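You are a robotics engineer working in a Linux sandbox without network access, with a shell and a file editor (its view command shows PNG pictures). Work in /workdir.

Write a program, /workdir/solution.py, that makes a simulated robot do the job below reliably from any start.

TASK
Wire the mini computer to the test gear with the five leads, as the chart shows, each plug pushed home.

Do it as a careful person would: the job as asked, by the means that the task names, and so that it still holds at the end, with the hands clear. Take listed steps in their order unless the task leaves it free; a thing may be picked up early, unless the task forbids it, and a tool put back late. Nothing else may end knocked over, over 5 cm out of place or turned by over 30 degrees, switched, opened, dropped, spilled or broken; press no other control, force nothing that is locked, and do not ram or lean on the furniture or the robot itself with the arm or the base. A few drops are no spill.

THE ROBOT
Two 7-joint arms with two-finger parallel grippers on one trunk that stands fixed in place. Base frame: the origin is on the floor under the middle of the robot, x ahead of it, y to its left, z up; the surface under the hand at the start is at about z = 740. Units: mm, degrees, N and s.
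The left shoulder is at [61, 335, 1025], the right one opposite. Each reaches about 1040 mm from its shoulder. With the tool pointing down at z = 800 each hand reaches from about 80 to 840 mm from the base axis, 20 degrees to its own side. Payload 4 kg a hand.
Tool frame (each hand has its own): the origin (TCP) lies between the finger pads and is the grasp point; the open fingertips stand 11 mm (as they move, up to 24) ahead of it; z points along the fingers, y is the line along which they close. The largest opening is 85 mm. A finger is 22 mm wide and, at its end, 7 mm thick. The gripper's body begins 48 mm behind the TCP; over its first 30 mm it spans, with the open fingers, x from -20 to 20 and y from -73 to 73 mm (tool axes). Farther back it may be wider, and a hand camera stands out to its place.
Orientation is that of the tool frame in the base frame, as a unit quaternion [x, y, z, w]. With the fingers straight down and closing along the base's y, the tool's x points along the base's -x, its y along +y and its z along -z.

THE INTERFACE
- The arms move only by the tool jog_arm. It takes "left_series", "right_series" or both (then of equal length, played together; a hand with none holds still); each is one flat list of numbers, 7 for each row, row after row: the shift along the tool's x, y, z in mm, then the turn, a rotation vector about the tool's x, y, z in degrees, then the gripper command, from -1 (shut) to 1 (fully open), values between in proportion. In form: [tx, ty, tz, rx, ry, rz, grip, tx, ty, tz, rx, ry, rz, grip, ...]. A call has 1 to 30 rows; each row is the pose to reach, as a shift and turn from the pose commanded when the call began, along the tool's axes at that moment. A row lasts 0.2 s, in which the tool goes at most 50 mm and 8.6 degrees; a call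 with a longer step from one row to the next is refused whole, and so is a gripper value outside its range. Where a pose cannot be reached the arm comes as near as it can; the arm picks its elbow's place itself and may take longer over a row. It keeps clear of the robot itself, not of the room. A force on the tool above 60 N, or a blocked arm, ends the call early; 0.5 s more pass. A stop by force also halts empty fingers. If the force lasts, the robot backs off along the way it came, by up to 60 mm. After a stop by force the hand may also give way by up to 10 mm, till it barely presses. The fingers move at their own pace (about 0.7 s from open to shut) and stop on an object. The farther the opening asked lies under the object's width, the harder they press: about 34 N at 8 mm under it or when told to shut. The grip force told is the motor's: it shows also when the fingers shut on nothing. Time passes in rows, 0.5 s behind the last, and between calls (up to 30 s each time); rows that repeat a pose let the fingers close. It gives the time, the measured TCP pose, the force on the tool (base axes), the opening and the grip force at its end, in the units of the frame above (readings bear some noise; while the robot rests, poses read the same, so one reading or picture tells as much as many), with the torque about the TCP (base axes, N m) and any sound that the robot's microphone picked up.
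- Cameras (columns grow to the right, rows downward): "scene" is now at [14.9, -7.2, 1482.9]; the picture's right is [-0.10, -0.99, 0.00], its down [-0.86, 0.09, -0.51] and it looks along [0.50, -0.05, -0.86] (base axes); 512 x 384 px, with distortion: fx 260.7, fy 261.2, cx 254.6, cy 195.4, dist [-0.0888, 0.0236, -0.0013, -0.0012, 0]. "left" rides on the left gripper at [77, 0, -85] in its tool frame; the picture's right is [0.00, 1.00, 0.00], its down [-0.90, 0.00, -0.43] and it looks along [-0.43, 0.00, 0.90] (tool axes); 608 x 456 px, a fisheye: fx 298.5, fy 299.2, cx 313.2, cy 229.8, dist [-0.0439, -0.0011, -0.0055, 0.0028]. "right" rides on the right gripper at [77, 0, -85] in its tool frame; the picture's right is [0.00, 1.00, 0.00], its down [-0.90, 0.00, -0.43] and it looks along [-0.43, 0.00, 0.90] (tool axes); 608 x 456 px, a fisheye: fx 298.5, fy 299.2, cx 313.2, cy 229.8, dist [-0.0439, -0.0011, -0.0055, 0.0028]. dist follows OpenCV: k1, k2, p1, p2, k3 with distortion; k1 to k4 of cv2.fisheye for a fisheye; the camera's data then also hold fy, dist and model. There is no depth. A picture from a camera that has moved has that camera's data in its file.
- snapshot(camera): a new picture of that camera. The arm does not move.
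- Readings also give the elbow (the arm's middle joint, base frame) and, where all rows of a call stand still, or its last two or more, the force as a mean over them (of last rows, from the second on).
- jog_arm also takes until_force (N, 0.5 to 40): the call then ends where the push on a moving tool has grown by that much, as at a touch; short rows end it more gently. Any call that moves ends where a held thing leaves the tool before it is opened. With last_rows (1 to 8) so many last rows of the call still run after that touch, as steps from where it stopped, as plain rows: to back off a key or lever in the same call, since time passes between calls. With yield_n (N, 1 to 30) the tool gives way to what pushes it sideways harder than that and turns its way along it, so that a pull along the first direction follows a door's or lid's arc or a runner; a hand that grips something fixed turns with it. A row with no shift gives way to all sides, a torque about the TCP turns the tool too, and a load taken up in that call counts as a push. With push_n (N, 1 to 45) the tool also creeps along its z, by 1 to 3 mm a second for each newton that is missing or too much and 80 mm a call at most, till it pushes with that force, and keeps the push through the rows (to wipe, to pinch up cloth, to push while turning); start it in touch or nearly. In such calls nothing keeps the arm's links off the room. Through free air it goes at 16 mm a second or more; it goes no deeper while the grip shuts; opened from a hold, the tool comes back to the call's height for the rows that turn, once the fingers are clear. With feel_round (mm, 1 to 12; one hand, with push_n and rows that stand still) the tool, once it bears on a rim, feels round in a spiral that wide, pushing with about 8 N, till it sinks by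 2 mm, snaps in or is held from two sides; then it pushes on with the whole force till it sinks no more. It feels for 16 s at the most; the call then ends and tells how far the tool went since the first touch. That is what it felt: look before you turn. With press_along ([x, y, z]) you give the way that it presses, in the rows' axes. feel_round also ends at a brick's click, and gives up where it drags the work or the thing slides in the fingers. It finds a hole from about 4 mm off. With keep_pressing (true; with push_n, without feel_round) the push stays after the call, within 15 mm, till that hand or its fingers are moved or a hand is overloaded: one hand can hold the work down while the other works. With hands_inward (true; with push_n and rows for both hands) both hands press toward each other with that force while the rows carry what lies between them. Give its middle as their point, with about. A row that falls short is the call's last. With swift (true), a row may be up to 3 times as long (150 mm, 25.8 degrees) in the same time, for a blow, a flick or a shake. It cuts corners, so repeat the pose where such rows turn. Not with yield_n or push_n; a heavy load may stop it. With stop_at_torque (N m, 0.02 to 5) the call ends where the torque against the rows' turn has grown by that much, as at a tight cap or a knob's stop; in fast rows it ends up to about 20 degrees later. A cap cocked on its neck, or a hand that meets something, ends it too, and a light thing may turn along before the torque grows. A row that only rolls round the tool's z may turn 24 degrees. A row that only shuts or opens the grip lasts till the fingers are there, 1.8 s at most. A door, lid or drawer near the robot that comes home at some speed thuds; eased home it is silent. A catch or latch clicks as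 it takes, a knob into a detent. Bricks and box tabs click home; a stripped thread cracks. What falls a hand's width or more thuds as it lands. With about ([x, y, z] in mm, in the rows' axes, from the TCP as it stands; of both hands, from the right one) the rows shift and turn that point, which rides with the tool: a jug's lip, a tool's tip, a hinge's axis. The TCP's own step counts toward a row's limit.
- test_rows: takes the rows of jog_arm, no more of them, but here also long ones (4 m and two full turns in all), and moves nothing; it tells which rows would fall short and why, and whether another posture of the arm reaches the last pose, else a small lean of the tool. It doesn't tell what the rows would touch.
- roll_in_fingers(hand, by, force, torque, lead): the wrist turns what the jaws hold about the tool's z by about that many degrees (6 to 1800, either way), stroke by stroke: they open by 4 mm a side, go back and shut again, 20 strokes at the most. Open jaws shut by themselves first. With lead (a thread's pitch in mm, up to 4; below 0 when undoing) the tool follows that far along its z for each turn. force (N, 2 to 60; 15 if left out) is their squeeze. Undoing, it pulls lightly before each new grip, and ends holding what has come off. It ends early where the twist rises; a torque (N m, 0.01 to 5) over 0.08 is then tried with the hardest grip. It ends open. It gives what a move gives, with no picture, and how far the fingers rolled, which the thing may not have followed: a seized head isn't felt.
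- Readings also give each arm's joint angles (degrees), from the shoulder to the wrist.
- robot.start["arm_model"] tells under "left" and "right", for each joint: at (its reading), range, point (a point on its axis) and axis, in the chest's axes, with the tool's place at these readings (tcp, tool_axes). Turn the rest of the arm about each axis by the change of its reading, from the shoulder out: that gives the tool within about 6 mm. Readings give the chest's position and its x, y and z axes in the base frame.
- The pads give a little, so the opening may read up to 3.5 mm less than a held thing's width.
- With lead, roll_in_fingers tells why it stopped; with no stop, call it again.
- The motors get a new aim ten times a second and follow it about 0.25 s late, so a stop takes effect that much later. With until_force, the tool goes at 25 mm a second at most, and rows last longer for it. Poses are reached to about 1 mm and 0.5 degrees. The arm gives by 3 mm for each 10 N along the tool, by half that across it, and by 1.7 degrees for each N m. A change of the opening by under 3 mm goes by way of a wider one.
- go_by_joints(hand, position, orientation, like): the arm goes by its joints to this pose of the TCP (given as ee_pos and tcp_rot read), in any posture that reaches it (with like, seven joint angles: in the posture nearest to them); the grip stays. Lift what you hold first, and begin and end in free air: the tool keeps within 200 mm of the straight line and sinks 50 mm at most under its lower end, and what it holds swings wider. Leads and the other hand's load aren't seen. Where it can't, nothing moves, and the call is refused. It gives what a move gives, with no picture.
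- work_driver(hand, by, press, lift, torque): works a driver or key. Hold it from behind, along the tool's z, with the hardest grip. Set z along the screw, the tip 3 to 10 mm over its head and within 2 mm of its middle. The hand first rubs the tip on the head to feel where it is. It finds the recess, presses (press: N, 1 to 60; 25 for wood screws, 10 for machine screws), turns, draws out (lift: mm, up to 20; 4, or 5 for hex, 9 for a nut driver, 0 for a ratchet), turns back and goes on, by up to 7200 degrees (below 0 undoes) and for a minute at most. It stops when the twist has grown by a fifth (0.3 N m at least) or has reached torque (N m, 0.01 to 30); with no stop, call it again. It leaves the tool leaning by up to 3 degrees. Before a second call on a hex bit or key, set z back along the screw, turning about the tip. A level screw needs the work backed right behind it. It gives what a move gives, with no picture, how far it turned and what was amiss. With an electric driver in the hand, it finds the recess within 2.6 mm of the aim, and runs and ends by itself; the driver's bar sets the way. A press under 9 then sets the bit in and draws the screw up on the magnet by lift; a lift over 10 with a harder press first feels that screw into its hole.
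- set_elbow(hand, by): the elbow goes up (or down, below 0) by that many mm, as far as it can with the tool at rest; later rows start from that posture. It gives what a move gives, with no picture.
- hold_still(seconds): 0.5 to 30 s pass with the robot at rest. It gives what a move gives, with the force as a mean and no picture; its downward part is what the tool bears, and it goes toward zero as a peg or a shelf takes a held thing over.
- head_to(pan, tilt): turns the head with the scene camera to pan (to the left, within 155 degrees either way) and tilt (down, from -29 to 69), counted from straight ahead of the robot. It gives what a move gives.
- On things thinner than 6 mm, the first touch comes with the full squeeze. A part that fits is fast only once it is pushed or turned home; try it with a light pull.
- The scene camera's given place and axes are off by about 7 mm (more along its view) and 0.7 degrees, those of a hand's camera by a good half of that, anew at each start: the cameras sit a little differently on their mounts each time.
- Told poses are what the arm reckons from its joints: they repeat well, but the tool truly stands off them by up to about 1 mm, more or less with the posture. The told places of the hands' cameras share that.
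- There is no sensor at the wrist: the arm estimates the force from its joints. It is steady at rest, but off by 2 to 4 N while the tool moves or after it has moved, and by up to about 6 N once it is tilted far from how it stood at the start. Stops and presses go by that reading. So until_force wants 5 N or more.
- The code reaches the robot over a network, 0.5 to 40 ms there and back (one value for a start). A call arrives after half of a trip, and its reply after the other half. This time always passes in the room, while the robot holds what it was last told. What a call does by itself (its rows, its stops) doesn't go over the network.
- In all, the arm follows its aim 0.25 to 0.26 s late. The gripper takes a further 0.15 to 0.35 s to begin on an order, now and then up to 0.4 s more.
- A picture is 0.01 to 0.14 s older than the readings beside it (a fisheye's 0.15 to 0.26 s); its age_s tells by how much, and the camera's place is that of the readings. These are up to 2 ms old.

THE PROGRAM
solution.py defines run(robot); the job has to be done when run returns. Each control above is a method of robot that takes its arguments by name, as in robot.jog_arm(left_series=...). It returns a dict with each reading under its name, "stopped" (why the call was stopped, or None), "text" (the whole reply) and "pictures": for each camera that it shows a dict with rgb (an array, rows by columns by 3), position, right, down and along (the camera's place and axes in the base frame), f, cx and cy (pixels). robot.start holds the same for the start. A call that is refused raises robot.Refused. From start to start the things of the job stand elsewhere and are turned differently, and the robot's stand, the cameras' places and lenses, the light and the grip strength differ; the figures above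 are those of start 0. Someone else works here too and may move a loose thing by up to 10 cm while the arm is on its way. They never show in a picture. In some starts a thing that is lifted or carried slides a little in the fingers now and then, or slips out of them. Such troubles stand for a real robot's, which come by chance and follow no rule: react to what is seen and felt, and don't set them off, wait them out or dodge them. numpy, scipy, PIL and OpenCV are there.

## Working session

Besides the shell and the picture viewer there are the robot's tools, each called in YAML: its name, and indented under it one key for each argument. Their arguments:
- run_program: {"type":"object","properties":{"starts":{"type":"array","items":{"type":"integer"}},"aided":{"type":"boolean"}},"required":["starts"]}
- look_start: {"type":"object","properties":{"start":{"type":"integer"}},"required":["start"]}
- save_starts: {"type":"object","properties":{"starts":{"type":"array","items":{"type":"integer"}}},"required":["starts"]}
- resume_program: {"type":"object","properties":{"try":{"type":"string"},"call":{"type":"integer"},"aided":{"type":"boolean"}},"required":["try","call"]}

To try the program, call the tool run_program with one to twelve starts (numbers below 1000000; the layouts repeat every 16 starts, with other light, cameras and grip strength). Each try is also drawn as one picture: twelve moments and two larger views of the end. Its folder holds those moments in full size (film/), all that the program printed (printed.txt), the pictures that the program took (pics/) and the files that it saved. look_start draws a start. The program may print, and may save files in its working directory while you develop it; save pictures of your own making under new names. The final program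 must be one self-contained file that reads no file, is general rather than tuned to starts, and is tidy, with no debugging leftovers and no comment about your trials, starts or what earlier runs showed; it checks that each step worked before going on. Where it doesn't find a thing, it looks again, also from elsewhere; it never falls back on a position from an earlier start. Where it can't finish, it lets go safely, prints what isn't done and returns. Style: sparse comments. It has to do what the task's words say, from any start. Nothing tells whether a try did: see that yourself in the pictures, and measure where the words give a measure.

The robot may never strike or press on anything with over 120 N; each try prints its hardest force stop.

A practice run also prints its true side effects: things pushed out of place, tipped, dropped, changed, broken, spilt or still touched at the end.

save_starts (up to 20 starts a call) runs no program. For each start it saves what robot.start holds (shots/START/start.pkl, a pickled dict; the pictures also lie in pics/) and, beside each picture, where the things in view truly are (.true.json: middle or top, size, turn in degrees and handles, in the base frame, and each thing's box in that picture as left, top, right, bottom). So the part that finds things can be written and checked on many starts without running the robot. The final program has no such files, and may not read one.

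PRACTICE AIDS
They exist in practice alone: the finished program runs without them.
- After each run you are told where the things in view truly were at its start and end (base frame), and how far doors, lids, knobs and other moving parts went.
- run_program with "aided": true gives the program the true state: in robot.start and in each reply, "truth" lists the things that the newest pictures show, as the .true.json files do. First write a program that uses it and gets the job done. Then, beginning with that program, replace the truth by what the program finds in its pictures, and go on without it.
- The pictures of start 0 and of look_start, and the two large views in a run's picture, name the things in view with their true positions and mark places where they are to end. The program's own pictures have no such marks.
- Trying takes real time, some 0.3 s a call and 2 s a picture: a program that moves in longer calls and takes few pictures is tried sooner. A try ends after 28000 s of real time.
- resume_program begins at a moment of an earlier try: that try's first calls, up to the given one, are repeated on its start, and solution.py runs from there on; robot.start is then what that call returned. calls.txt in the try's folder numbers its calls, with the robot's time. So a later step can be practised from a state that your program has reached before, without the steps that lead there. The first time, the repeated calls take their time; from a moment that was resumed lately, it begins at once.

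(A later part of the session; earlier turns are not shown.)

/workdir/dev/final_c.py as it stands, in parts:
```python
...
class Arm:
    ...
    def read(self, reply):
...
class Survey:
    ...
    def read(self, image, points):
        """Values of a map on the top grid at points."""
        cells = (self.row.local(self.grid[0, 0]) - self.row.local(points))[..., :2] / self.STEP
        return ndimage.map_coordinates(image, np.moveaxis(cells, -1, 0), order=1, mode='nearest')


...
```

```bash
cd /workdir; awk '/^def fit_mount|^FINGER|^class Arm/{f=f} {print}' dev/p3_calib.py dev/p4_plug.py | cut -c1-150; sed -n 75,140p dev/p5_row.py
```

```text
# Straight stretches of the open gripper's outline on one side, as a hand camera sees it (tool frame).
OUTLINE = np.array([
    [9.69, -49.86, 10.80, 9.48, -44.34, 11.00], [4.26, -42.46, 12.51, -7.66, -42.52, 12.50],
    [-10.99, -42.53, 3.36, -11.00, -42.54, -24.59], [6.59, -56.06, -22.93, 6.62, -55.97, -3.08],
    [6.76, -64.80, -30.82, 6.77, -59.75, -28.81], [11.52, -70.61, -64.63, 11.64, -72.95, -45.70],
    [16.28, -32.57, -43.62, 16.59, -22.27, -55.70], [16.47, -29.99, -64.91, 16.52, -36.98, -56.69],
    [9.49, -14.78, -46.49, 9.70, -8.51, -46.60]]).reshape(-1, 2, 3)


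def lookup(image, px):
    px = px.astype(np.float32)
    return cv2.remap(image, px[..., 0], px[..., 1], cv2.INTER_CUBIC, borderMode=cv2.BORDER_REPLICATE)


def profiles(image, px, normals, reach):
    """Picture values along the normals through px, every quarter pixel."""
    s = np.arange(-reach - 1, reach + 1.01, 0.25)
    side = normals[:, ::-1] * [-1, 1]
    return s, sum(lookup(image, (px + w * side)[:, None] + normals[:, None] * s[None, :, None]) for w in (-1, 0, 1)) / 3


def peaks(s, slope):
    """Place and height of each row's highest slope."""
    k = np.argmax(slope[:, 4:-4], 1) + 4
    a, b, c = (slope[np.arange(len(k)), k + i] for i in (-1, 0, 1))
    return s[k] + 0.25 * np.clip((a - c) / (2 * (a - 2 * b + c) - 1e-9), -1, 1), b


def fit_mount(cameras):
    """The true mount of a hand camera, from the open fingers in its pictures; None if they don't fit."""
    camera = cameras[0]
    greys = [c.rgb.astype(np.float32).mean(2) for c in cameras]
    ends = np.concatenate([OUTLINE, OUTLINE[:, ::-1] * [1, -1, 1]])
    t = np.linspace(0, 1, 8)[None, :, None]
    points = (ends[:, :1] * (1 - t) + ends[:, 1:] * t).reshape(-1, 3)
    along = np.repeat(unit(ends[:, 1] - ends[:, 0]), 8, 0)

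    def seen(x, p=points):
        return camera.pixels((p - MOUNT[0] - x[:3]) @ (MOUNT[1] @ turn(x[3:6])))

    normals = unit(seen(np.zeros(6), points + 0.1 * along) - seen(np.zeros(6)))[:, ::-1] * [1, -1]
    smooth = cv2.GaussianBlur(np.log(np.max(greys, 0) + 20), (0, 0), 2)
    shifts = np.stack(np.meshgrid(*[np.arange(-14.0, 14.1)] * 3), -1).reshape(-1, 3)
    px = camera.pixels((points - MOUNT[0] - shifts[:, None]) @ MOUNT[1])
    slope = lookup(cv2.Sobel(smooth, -1, 1, 0), px) * normals[:, 0] + lookup(cv2.Sobel(smooth, -1, 0, 1), px) * normals[:, 1]
    x = np.r_[shifts[np.argmax(slope.sum(1))], 0, 0, 0, 0]
    for reach in (5, 3, 2):
        px, index, edges = seen(x), [], []
        for grey in greys:
            s, values = profiles(grey, px, normals, reach)
            offset, height = peaks(s, 4 * ndimage.gaussian_filter1d(values, 3, order=1, mode='nearest'))
            index.append(np.flatnonzero(height > 8))
            edges.append((px + normals * offset[:, None])[index[-1]])
        index, edges = np.concatenate(index), np.concatenate(edges)
        if len(index) < 60:
            return None
        fit = least_squares(lambda x: np.r_[((seen(x)[index] - edges) * normals[index]).sum(1) + x[6], 0.2 * x[3:6]],
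                            x, loss='cauchy', f_scale=0.25)
        x = fit.x
    return (MOUNT[0] + x[:3], MOUNT[1] @ turn(x[3:6])) if np.median(np.abs(fit.fun)) < 0.35 else None


def prism(x0, x1, size0, size1, round_):
    """Corners of a solid between two cross-sections (width, height) along x."""
    a = np.radians(np.arange(0, 360, 22.5))
    ring = np.c_[np.cos(a), np.sin(a)] if round_ else np.array([[1, 1], [1, -1], [-1, -1], [-1, 1.0]])
    return np.concatenate([np.c_[np.full(len(ring), x), ring * size / 2] for x, size in ((x0, size0), (x1, size1))])


class Kind:
    """A lead and the shape of its plugs; a plug's origin is the middle of its body."""

    def __init__(self, name, length, width, height, nose, hole, hue):
        self.name, self.length, self.width, self.height, self.nose, self.hole, self.hue = name, length, width, height, nose, hole, hue
        self.round = width == height
        self.body = prism(-length / 2, length / 2, (width, height), (width, height), self.round)
        self.sleeve = prism(-length / 2, -length / 2 - 9, 7.0, 4.6, True)
        self.solid = np.r_[self.body, self.sleeve, prism(length / 2 + nose, length / 2 + nose, hole, hole, self.round)]
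        self.tip = np.array([length / 2 + nose, 0, 0])
        self.tail = np.array([-length / 2 - 9, 0, 0])
        self.grip = length / 2 - 17


# hue: log(red / green) and log(blue / green) of the sheath, with the table's colour taken as neutral.
KINDS = POWER, VIDEO, NET, USB, SOUND = (
    Kind('power', 28, 11, 11, 9, (6.3, 6.3), None),
    Kind('video', 30, 21, 11, 9, (15.3, 5.5), (0.17, 0.66)),
    Kind('net', 23, 15, 13, 12, (12.8, 8.8), (0.09, -1.0)),
    Kind('usb', 27, 17, 9, 10, (13.2, 5.6), (-0.38, 0.65)),
    Kind('sound', 26, 10, 10, 14, (4.5, 4.5), (-0.65, -0.33)))


def colour_maps(camera, table_points):
    """For each lead, how much each pixel looks like it (0 to 1)."""
    shown = camera.shows(table_points)
    table = np.median(camera.sample(table_points)[shown], 0) if shown.sum() > 20 else np.array([166.0, 153, 120])
    n = cv2.GaussianBlur((camera.rgb / table).astype(np.float32), (0, 0), 0.6)
    logs = np.log(n + 0.05)
    grey = np.array([-0.03, 0.08], np.float32)
    hue = np.stack([logs[..., 0] - logs[..., 1], logs[..., 2] - logs[..., 1]], -1) - grey
    maps = {}
    for kind in KINDS[1:]:
        own = (kind.hue - grey).astype(np.float32)
        maps[kind] = np.clip(hue @ own / (own @ own), 0, 1) * np.clip((unit(hue) @ unit(own) - 0.88) / 0.07, 0, 1)
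    bright = n.max(-1)
    ground = np.clip(cv2.blur(cv2.morphologyEx(bright, cv2.MORPH_CLOSE, np.ones((41, 41))), (15, 15)), 0.5, 1.4)
    maps[POWER] = np.clip((0.8 - bright / ground) / 0.55, 0, 1) * np.clip(1.8 - 3 * np.max(list(maps.values()), 0), 0, 1)
    return maps


def contour(camera, corners, p, R, spacing=2.0):
    """Points (plug frame) on the outline of a convex solid, their outward normals in the picture, and the outline."""
    px = camera.project(p + corners @ R.T)
    first = cv2.convexHull(px.astype(np.float32), returnPoints=False)[:, 0]
    second = np.roll(first, -1)
    edge = px[second] - px[first]
    normal = unit(edge)[:, ::-1] * [1, -1]
    normal *= np.sign(((px[first] - px.mean(0)) * normal).sum(1))[:, None]
    ends = np.cumsum(np.linalg.norm(edge, axis=1))
    count = int(np.clip(ends[-1] * np.linalg.norm(p - camera.pos) / camera.f[0] / spacing, 8, 80))
    at = np.interp((np.arange(count) + 0.5) / count * ends[-1], np.r_[0, ends], np.arange(len(ends) + 1))
    k, t = at.astype(int), (at % 1)[:, None]
    return corners[first[k]] * (1 - t) + corners[second[k]] * t, normal[k], (px[first], normal)


def beyond(px, outline):
    """How far pixels lie outside a convex outline."""
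    corners, normals = outline
    return (px @ normals.T - (corners * normals).sum(1)).max(-1)


class Plug:
    def __init__(self, kind, p, R):
        self.kind, self.p, self.R, self.score = kind, np.array(p, float), R, 0.0

    def at(self, points):
        return self.p + np.asarray(points, float) @ self.R.T

    @property
    def yaw(self):
        return heading(self.R[:, 0])

    @property
    def pitch(self):
        return float(np.degrees(np.arcsin(self.R[2, 0])))

    def moved(self, x):
        return Plug(self.kind, self.at(x[:3]), self.R @ turn(x[3:6]))

    def outline(self, camera):
        """Outline points of body and sleeve (plug frame), their pixels and their normals."""
        body, body_normals, body_hull = contour(camera, self.kind.body, self.p, self.R)
        sleeve, sleeve_normals, sleeve_hull = contour(camera, self.kind.sleeve, self.p, self.R)
        points, normals = np.r_[body, sleeve], np.r_[body_normals, sleeve_normals]
        px = camera.project(self.at(points))
        keep = np.r_[beyond(px[:len(body)], sleeve_hull) > 0.8,
                     (beyond(px[len(body):], body_hull) > 1) & (sleeve[:, 0] > self.kind.tail[0] + 0.5)]
        keep &= camera.shows(self.at(points)) & (self.kind is not POWER or self.p[2] > TABLE + 20 or camera.on_table(self.at(points)))
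        return points[keep], px[keep], normals[keep]

    def match(self, camera, depth=1.6):
        """How well the picture shows this plug here, from 0 to 1; None if too little of it is in view."""
        points, px, normals = self.outline(camera)
        if len(points) < 16:
            return None
        image = camera.maps[self.kind]
        reach = max(1.5, depth * camera.f[0] / np.linalg.norm(self.p - camera.pos))
        inner, outer = lookup(image, np.stack([px - reach * normals, px + reach * normals]))
        half = self.kind.length / 2
        axis = np.array([[x, 0, 0] for x in (-half - 11, -half - 7, -half - 3, -half / 2, 0, half / 2)])
        filled = lookup(image, camera.project(self.at(axis))[None])[0]
        return float(np.mean(np.clip(inner - outer, 0, 1)) * min(1.0, 0.3 + min(filled[:3].mean(), filled[3:].mean())))

    def fit(self, cameras, spread, reaches=(4.0, 2.5, 1.5)):
        """The plug moved onto its edges in the pictures; spread is how far each of the six moves may go."""
        x, spread = np.zeros(6), np.array(spread, float)
        for reach in reaches:
            found = []
            for camera in cameras:
                points, px, normals = self.moved(x).outline(camera)
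                if len(points) < 12:
                    continue
                scale = camera.f[0] / np.linalg.norm(self.p - camera.pos)
                s, values = profiles(camera.maps[self.kind], px, normals, max(2, round(reach * scale)))
                slope = -4 * ndimage.gaussian_filter1d(values, 3, order=1, mode='nearest')
                offset, height = peaks(s, slope * np.exp(-(s / s[-1]) ** 2 / 2))
                k = height > 0.07
                found.append((camera, points[k], (px + normals * offset[:, None])[k], normals[k]))
            if sum(len(f[1]) for f in found) < 12:
                break

            def misses(x):
                plug = self.moved(x)
                return np.concatenate([((c.project(plug.at(points)) - edges) * normals).sum(1) for c, points, edges, normals in found])
            for _ in range(3):
                r = misses(x)
                J = np.array([misses(x + d) - r for d in 0.05 * np.eye(6)]).T / 0.05
                w = 1 / (1 + (r / (0.5 * reach)) ** 2)
                x = x - np.linalg.solve(J.T @ (J * w[:, None]) + np.diag(spread ** -2), J.T @ (w * r) + x / spread ** 2)
        plug = self.moved(x)
        plug.score = max([m for m in (plug.match(c) for c in cameras) if m is not None], default=0.0)
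        return plug


def lying(kind, xy, yaw, roll=0.0):
    return Plug(kind, [xy[0], xy[1], TABLE + (kind.width if roll else kind.height) / 2], frame(yaw, 0, roll))


FLAT = (10, 10, 0.2, 0.5, 0.5, 15)


def guess_plug(kind, image, grid, seed):
    """The two likeliest ways, heading opposite, for a plug to lie near a cell of a top view."""
    half, side = kind.length / 2, kind.width / 2
    zones = [(1.0, [(x, y) for x in np.linspace(2 - half, half - 2, 5) for y in (2 - side, 0, side - 2)]),
             (-0.6, [(x, y) for x in np.linspace(-half - 8, half, 6) for y in (-side - 4, side + 4)]),
             (-0.6, [(half + x, y) for x in (4, 7, 11) for y in (-2, 2)]),
             (-0.3, [(-half - 6, y) for y in (-6.5, 6.5)]),
             (0.6, [(-half - x, 0) for x in (3, 6, 9, 13)])]
    points = np.array([complex(*p) for _, zone in zones for p in zone])
    weights = np.array([w / len(zone) for w, zone in zones for _ in zone])
    yaws = np.arange(0.0, 360, 10)
    shifts = np.array([complex(x, y) for x in (-9, -6, -3, 0, 3, 6, 9) for y in (-2, 0, 2)])
    centres = complex(*grid[seed][:2]) + np.exp(1j * np.radians(yaws))[:, None] * shifts
    at = (centres[..., None] + np.exp(1j * np.radians(yaws))[:, None, None] * points).reshape(-1, len(points))
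    origin, down, right = (complex(*v[:2]) for v in (grid[0, 0], grid[1, 0] - grid[0, 0], grid[0, 1] - grid[0, 0]))
    scores = (lookup(image, np.stack([((at - origin) / right).real, ((at - origin) / down).real], -1)) @ weights).reshape(centres.shape)
    best = np.argmax(scores.max(1))
    other = np.argmax(np.where(np.abs(wrap(yaws - yaws[best])) > 100, scores.max(1), -9))
    spots = [(centres[k, np.argmax(scores[k])], yaws[k]) for k in (best, other) if scores[k].max() > 0.5]
    return [lying(kind, (c.real, c.imag), yaw) for c, yaw in spots]


def follow(plug, cameras, steps):
    """Points, 5 mm apart, along the cable behind a lying plug, and how clearly the pictures show it."""
    bends = np.radians([-15, -7, -3, 0, 3, 7, 15])
    paths = np.r_[plug.at(plug.kind.tail)[:2], TABLE + 2][None, None]
    ways, scores = np.radians([plug.yaw + 180]), np.zeros(1)
    wide = [cv2.dilate(c.maps[plug.kind], np.ones((7, 7))) for c in cameras]
    for _ in range(steps):
        ways = ways[:, None] + bends
        ends = paths[:, -1:] + 5 * np.stack([np.cos(ways), np.sin(ways), 0 * ways], -1)
        seen = np.max([c.sample(ends, c.maps[plug.kind]) * c.shows(ends) for c in cameras], 0)
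        agreed = np.min([np.maximum(c.sample(ends, image), ~c.shows(ends)) for c, image in zip(cameras, wide)], 0)
        seen *= 0.5 + np.minimum(agreed, 0.5)
        scores = (scores[:, None] + np.where(cameras[0].table(ends), np.minimum(seen, 0.7), 0.2) - 5 * bends ** 2).ravel()
        ends, ways, order = ends.reshape(-1, 3), ways.ravel(), np.argsort(-scores)
        keys = np.round(np.c_[ends[order, :2] / 1.5, ways[order] / 0.08])
        keep = order[np.sort(np.unique(keys, axis=0, return_index=True)[1])[:200]]
        paths, ways, scores = np.concatenate([paths[keep // len(bends)], ends[keep, None]], 1), ways[keep], scores[keep]
    return paths[0], scores[0] / steps


def find_plugs(kind, cameras, grid):
    """Plugs of a kind that lie on the part of the table under a grid of 1.5 mm, best first."""
    grid = grid + UP * kind.height / 2
    found = []
    for camera in cameras:
        image = camera.sample(grid, camera.maps[kind]) * (camera.shows(grid) & camera.table(grid))
        if kind is POWER:
            image *= camera.on_table(grid)
        thick = cv2.GaussianBlur(image, (0, 0), 2)
        seeds = np.argwhere((thick > 0.55) & (thick == cv2.dilate(thick, np.ones((13, 13)))))
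        for seed in sorted(map(tuple, seeds), key=lambda s: -thick[s])[:8]:
            if any(np.linalg.norm(plug.p - grid[seed]) < 9 and plug.score > 0.55 for plug in found):
                continue
            for guess in guess_plug(kind, image, grid, seed):
                views = sorted(cameras, key=lambda c: np.linalg.norm(c.pos - guess.p) + 1000 * (guess.match(c) is None))[:2]
                found.append(guess.fit(views, FLAT))
                found[-1].score *= np.clip(0.25 + 1.7 * follow(found[-1], views, 8)[1], 0.4, 1)
    plugs = []
    for plug in sorted(found, key=lambda plug: -plug.score):
        if plug.score > 0.25 and not any(overlap(plug, other) for other in plugs):
            plugs.append(plug)
    return plugs


def with_slope(plug, cameras):
    """A plug that was taken to lie flat, at the slope that pictures from two sides show; its cable may prop it up."""
    ray, fits, scores = plug.p - cameras[0].pos, [], []
    for pitch, lift in ((0, 0), (0, 4), (8, 0), (-6, 0), (-11, 0), (-16, 0), (-22, 0), (-29, 0), (-37, 0)):
        guess = Plug(plug.kind, plug.p, frame(plug.yaw, pitch))
        guess.p += ray * (TABLE + lift - guess.at(plug.kind.solid)[:, 2].min()) / ray[2]
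        fits.append(guess.fit(cameras, FLAT))
        scores.append(np.mean([fits[-1].match(c, 1.1) or 0 for c in cameras]))
    log(' slopes', (100 * np.array(scores)).round())
    scores[0] += 0.03
    return fits[np.argmax(scores)] if max(scores) > 0.35 else plug


def overlap(a, b):
    along, across, _ = np.abs((a.p - b.p) @ b.R)
    return along < b.kind.length * 0.8 and across < b.kind.height * 0.8
    def top_grid(self, step):
        return self.at(grid([0, 450, 0], [-1, 0, 0], [0, -1, 0], 285, 915, step))

    def find_computer(self, camera):
        """Move the origin onto the computer's five sockets. True if they are in the picture."""
        step, best = 0.5, (0, None)
        for x in np.arange(-50.0, 51, 1.0):
            points = self.at(grid([x, 150, SOCKET_HEIGHT + 9], [0, 0, -1], [0, -1, 0], 18, 300, step))
            view = face_view(camera, points)
            total = sum(np.roll(cv2.dilate(socket_scores(s, *view, step), np.ones((1, 3)))[18], round(s.places[0] / step))
                        for s in self.sockets[:5]) / 5
            best = max(best, (total.max(), points[18, np.argmax(total)]), key=lambda b: b[0])
        log('computer', *best)
        if best[0] < 0.55:
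            return False
        self.origin = best[1] - UP * SOCKET_HEIGHT
        found = [self.spot(s, s.places[0], camera) for s in self.sockets[:5]]
        self.origin += np.median([p - self.at([0, s.places[0], SOCKET_HEIGHT]) for s, (_, p, _) in zip(self.sockets, found)], 0)
        for socket in self.sockets[:5]:
            socket.p = self.at([0, socket.places[0], SOCKET_HEIGHT])
        self.depths = [self.origin[0]]
        return True

    def spot(self, socket, place, camera):
        """How well a picture shows such a socket near a place, where, and how wide its label is (0 if hidden)."""
        step = 0.4
        points = self.at(grid([0, place + 32, SOCKET_HEIGHT + 28], [0, 0, -1], [0, -1, 0], 42, 64, step))
        grey, shown = face_view(camera, points)
        scores = socket_scores(socket, grey, shown, step)[55:86, 60:101]
        row, column = np.array(np.unravel_index(np.argmax(scores), scores.shape)) + [55, 60]
        ray = points[row, column] - camera.pos
        label = label_width(grey, row, column, step) * shown[row - 50, column - 40:column + 40].all()
        log(' socket', socket.name, scores.max(), self.local(points[row, column]) - [0, place, 38], label)
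        return scores.max(), camera.pos + ray * (TABLE + SOCKET_HEIGHT - camera.pos[2]) / ray[2], label

    def find_socket(self, socket, camera, least):
        """Set the socket's place if this picture shows it at least that clearly."""
        found = sorted((self.spot(socket, place, camera) for place in socket.places), key=lambda f: f[2])
        if min(f[0] for f in found) > least and (len(found) == 1 or 18 < found[0][2] < found[1][2] - 2.5 < 35):
            socket.p = found[0][1]
            # The faces are in line, so all the pictures together tell best how far off they are.
            self.depths.append(socket.p[0])
            for point in [self.origin] + [s.p for s in self.sockets if s.p is not None]:
                point[0] = np.median(self.depths)


def guess_row(scene):
    """Rough place of the row from the blue network switch in a scene picture; None if it isn't there."""
    points = grid([850, 650, TABLE + 50], [-1, 0, 0], [0, -1, 0], 550, 1200, 2.0)
    top = scene.sample(points).astype(np.float32)
    blue = ((top[..., 2] > 1.35 * top[..., 0]) & (top[..., 2] > 1.15 * top[..., 1])).astype(np.uint8)
    blue = cv2.morphologyEx(cv2.morphologyEx(blue, cv2.MORPH_CLOSE, np.ones((3, 3))), cv2.MORPH_OPEN, np.ones((15, 15)))
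    _, _, stats, middles = cv2.connectedComponentsWithStats(blue)
    sized = [k for k in range(1, len(stats)) if 35 < stats[k, cv2.CC_STAT_WIDTH] < 62 and stats[k, cv2.CC_STAT_AREA] > 1000]
    log('blue', stats[1:].tolist())
    if not sized:
        return None
    column, row = middles[max(sized, key=lambda k: stats[k, cv2.CC_STAT_AREA])]
    x, y, _ = points[round(row), round(column)]
    return Row(x - 54, y + 168)
```

```bash
cd /workdir && wc -l solution.py && cmp solution.py dev/final_c.py && python3 -c "import ast;ast.parse(open('solution.py').read());print('ok')" && ls
```

```text
1616 solution.py
ok
build.sh
dev
final.sh
pics
runs
shots
solution.py
start0
view
```

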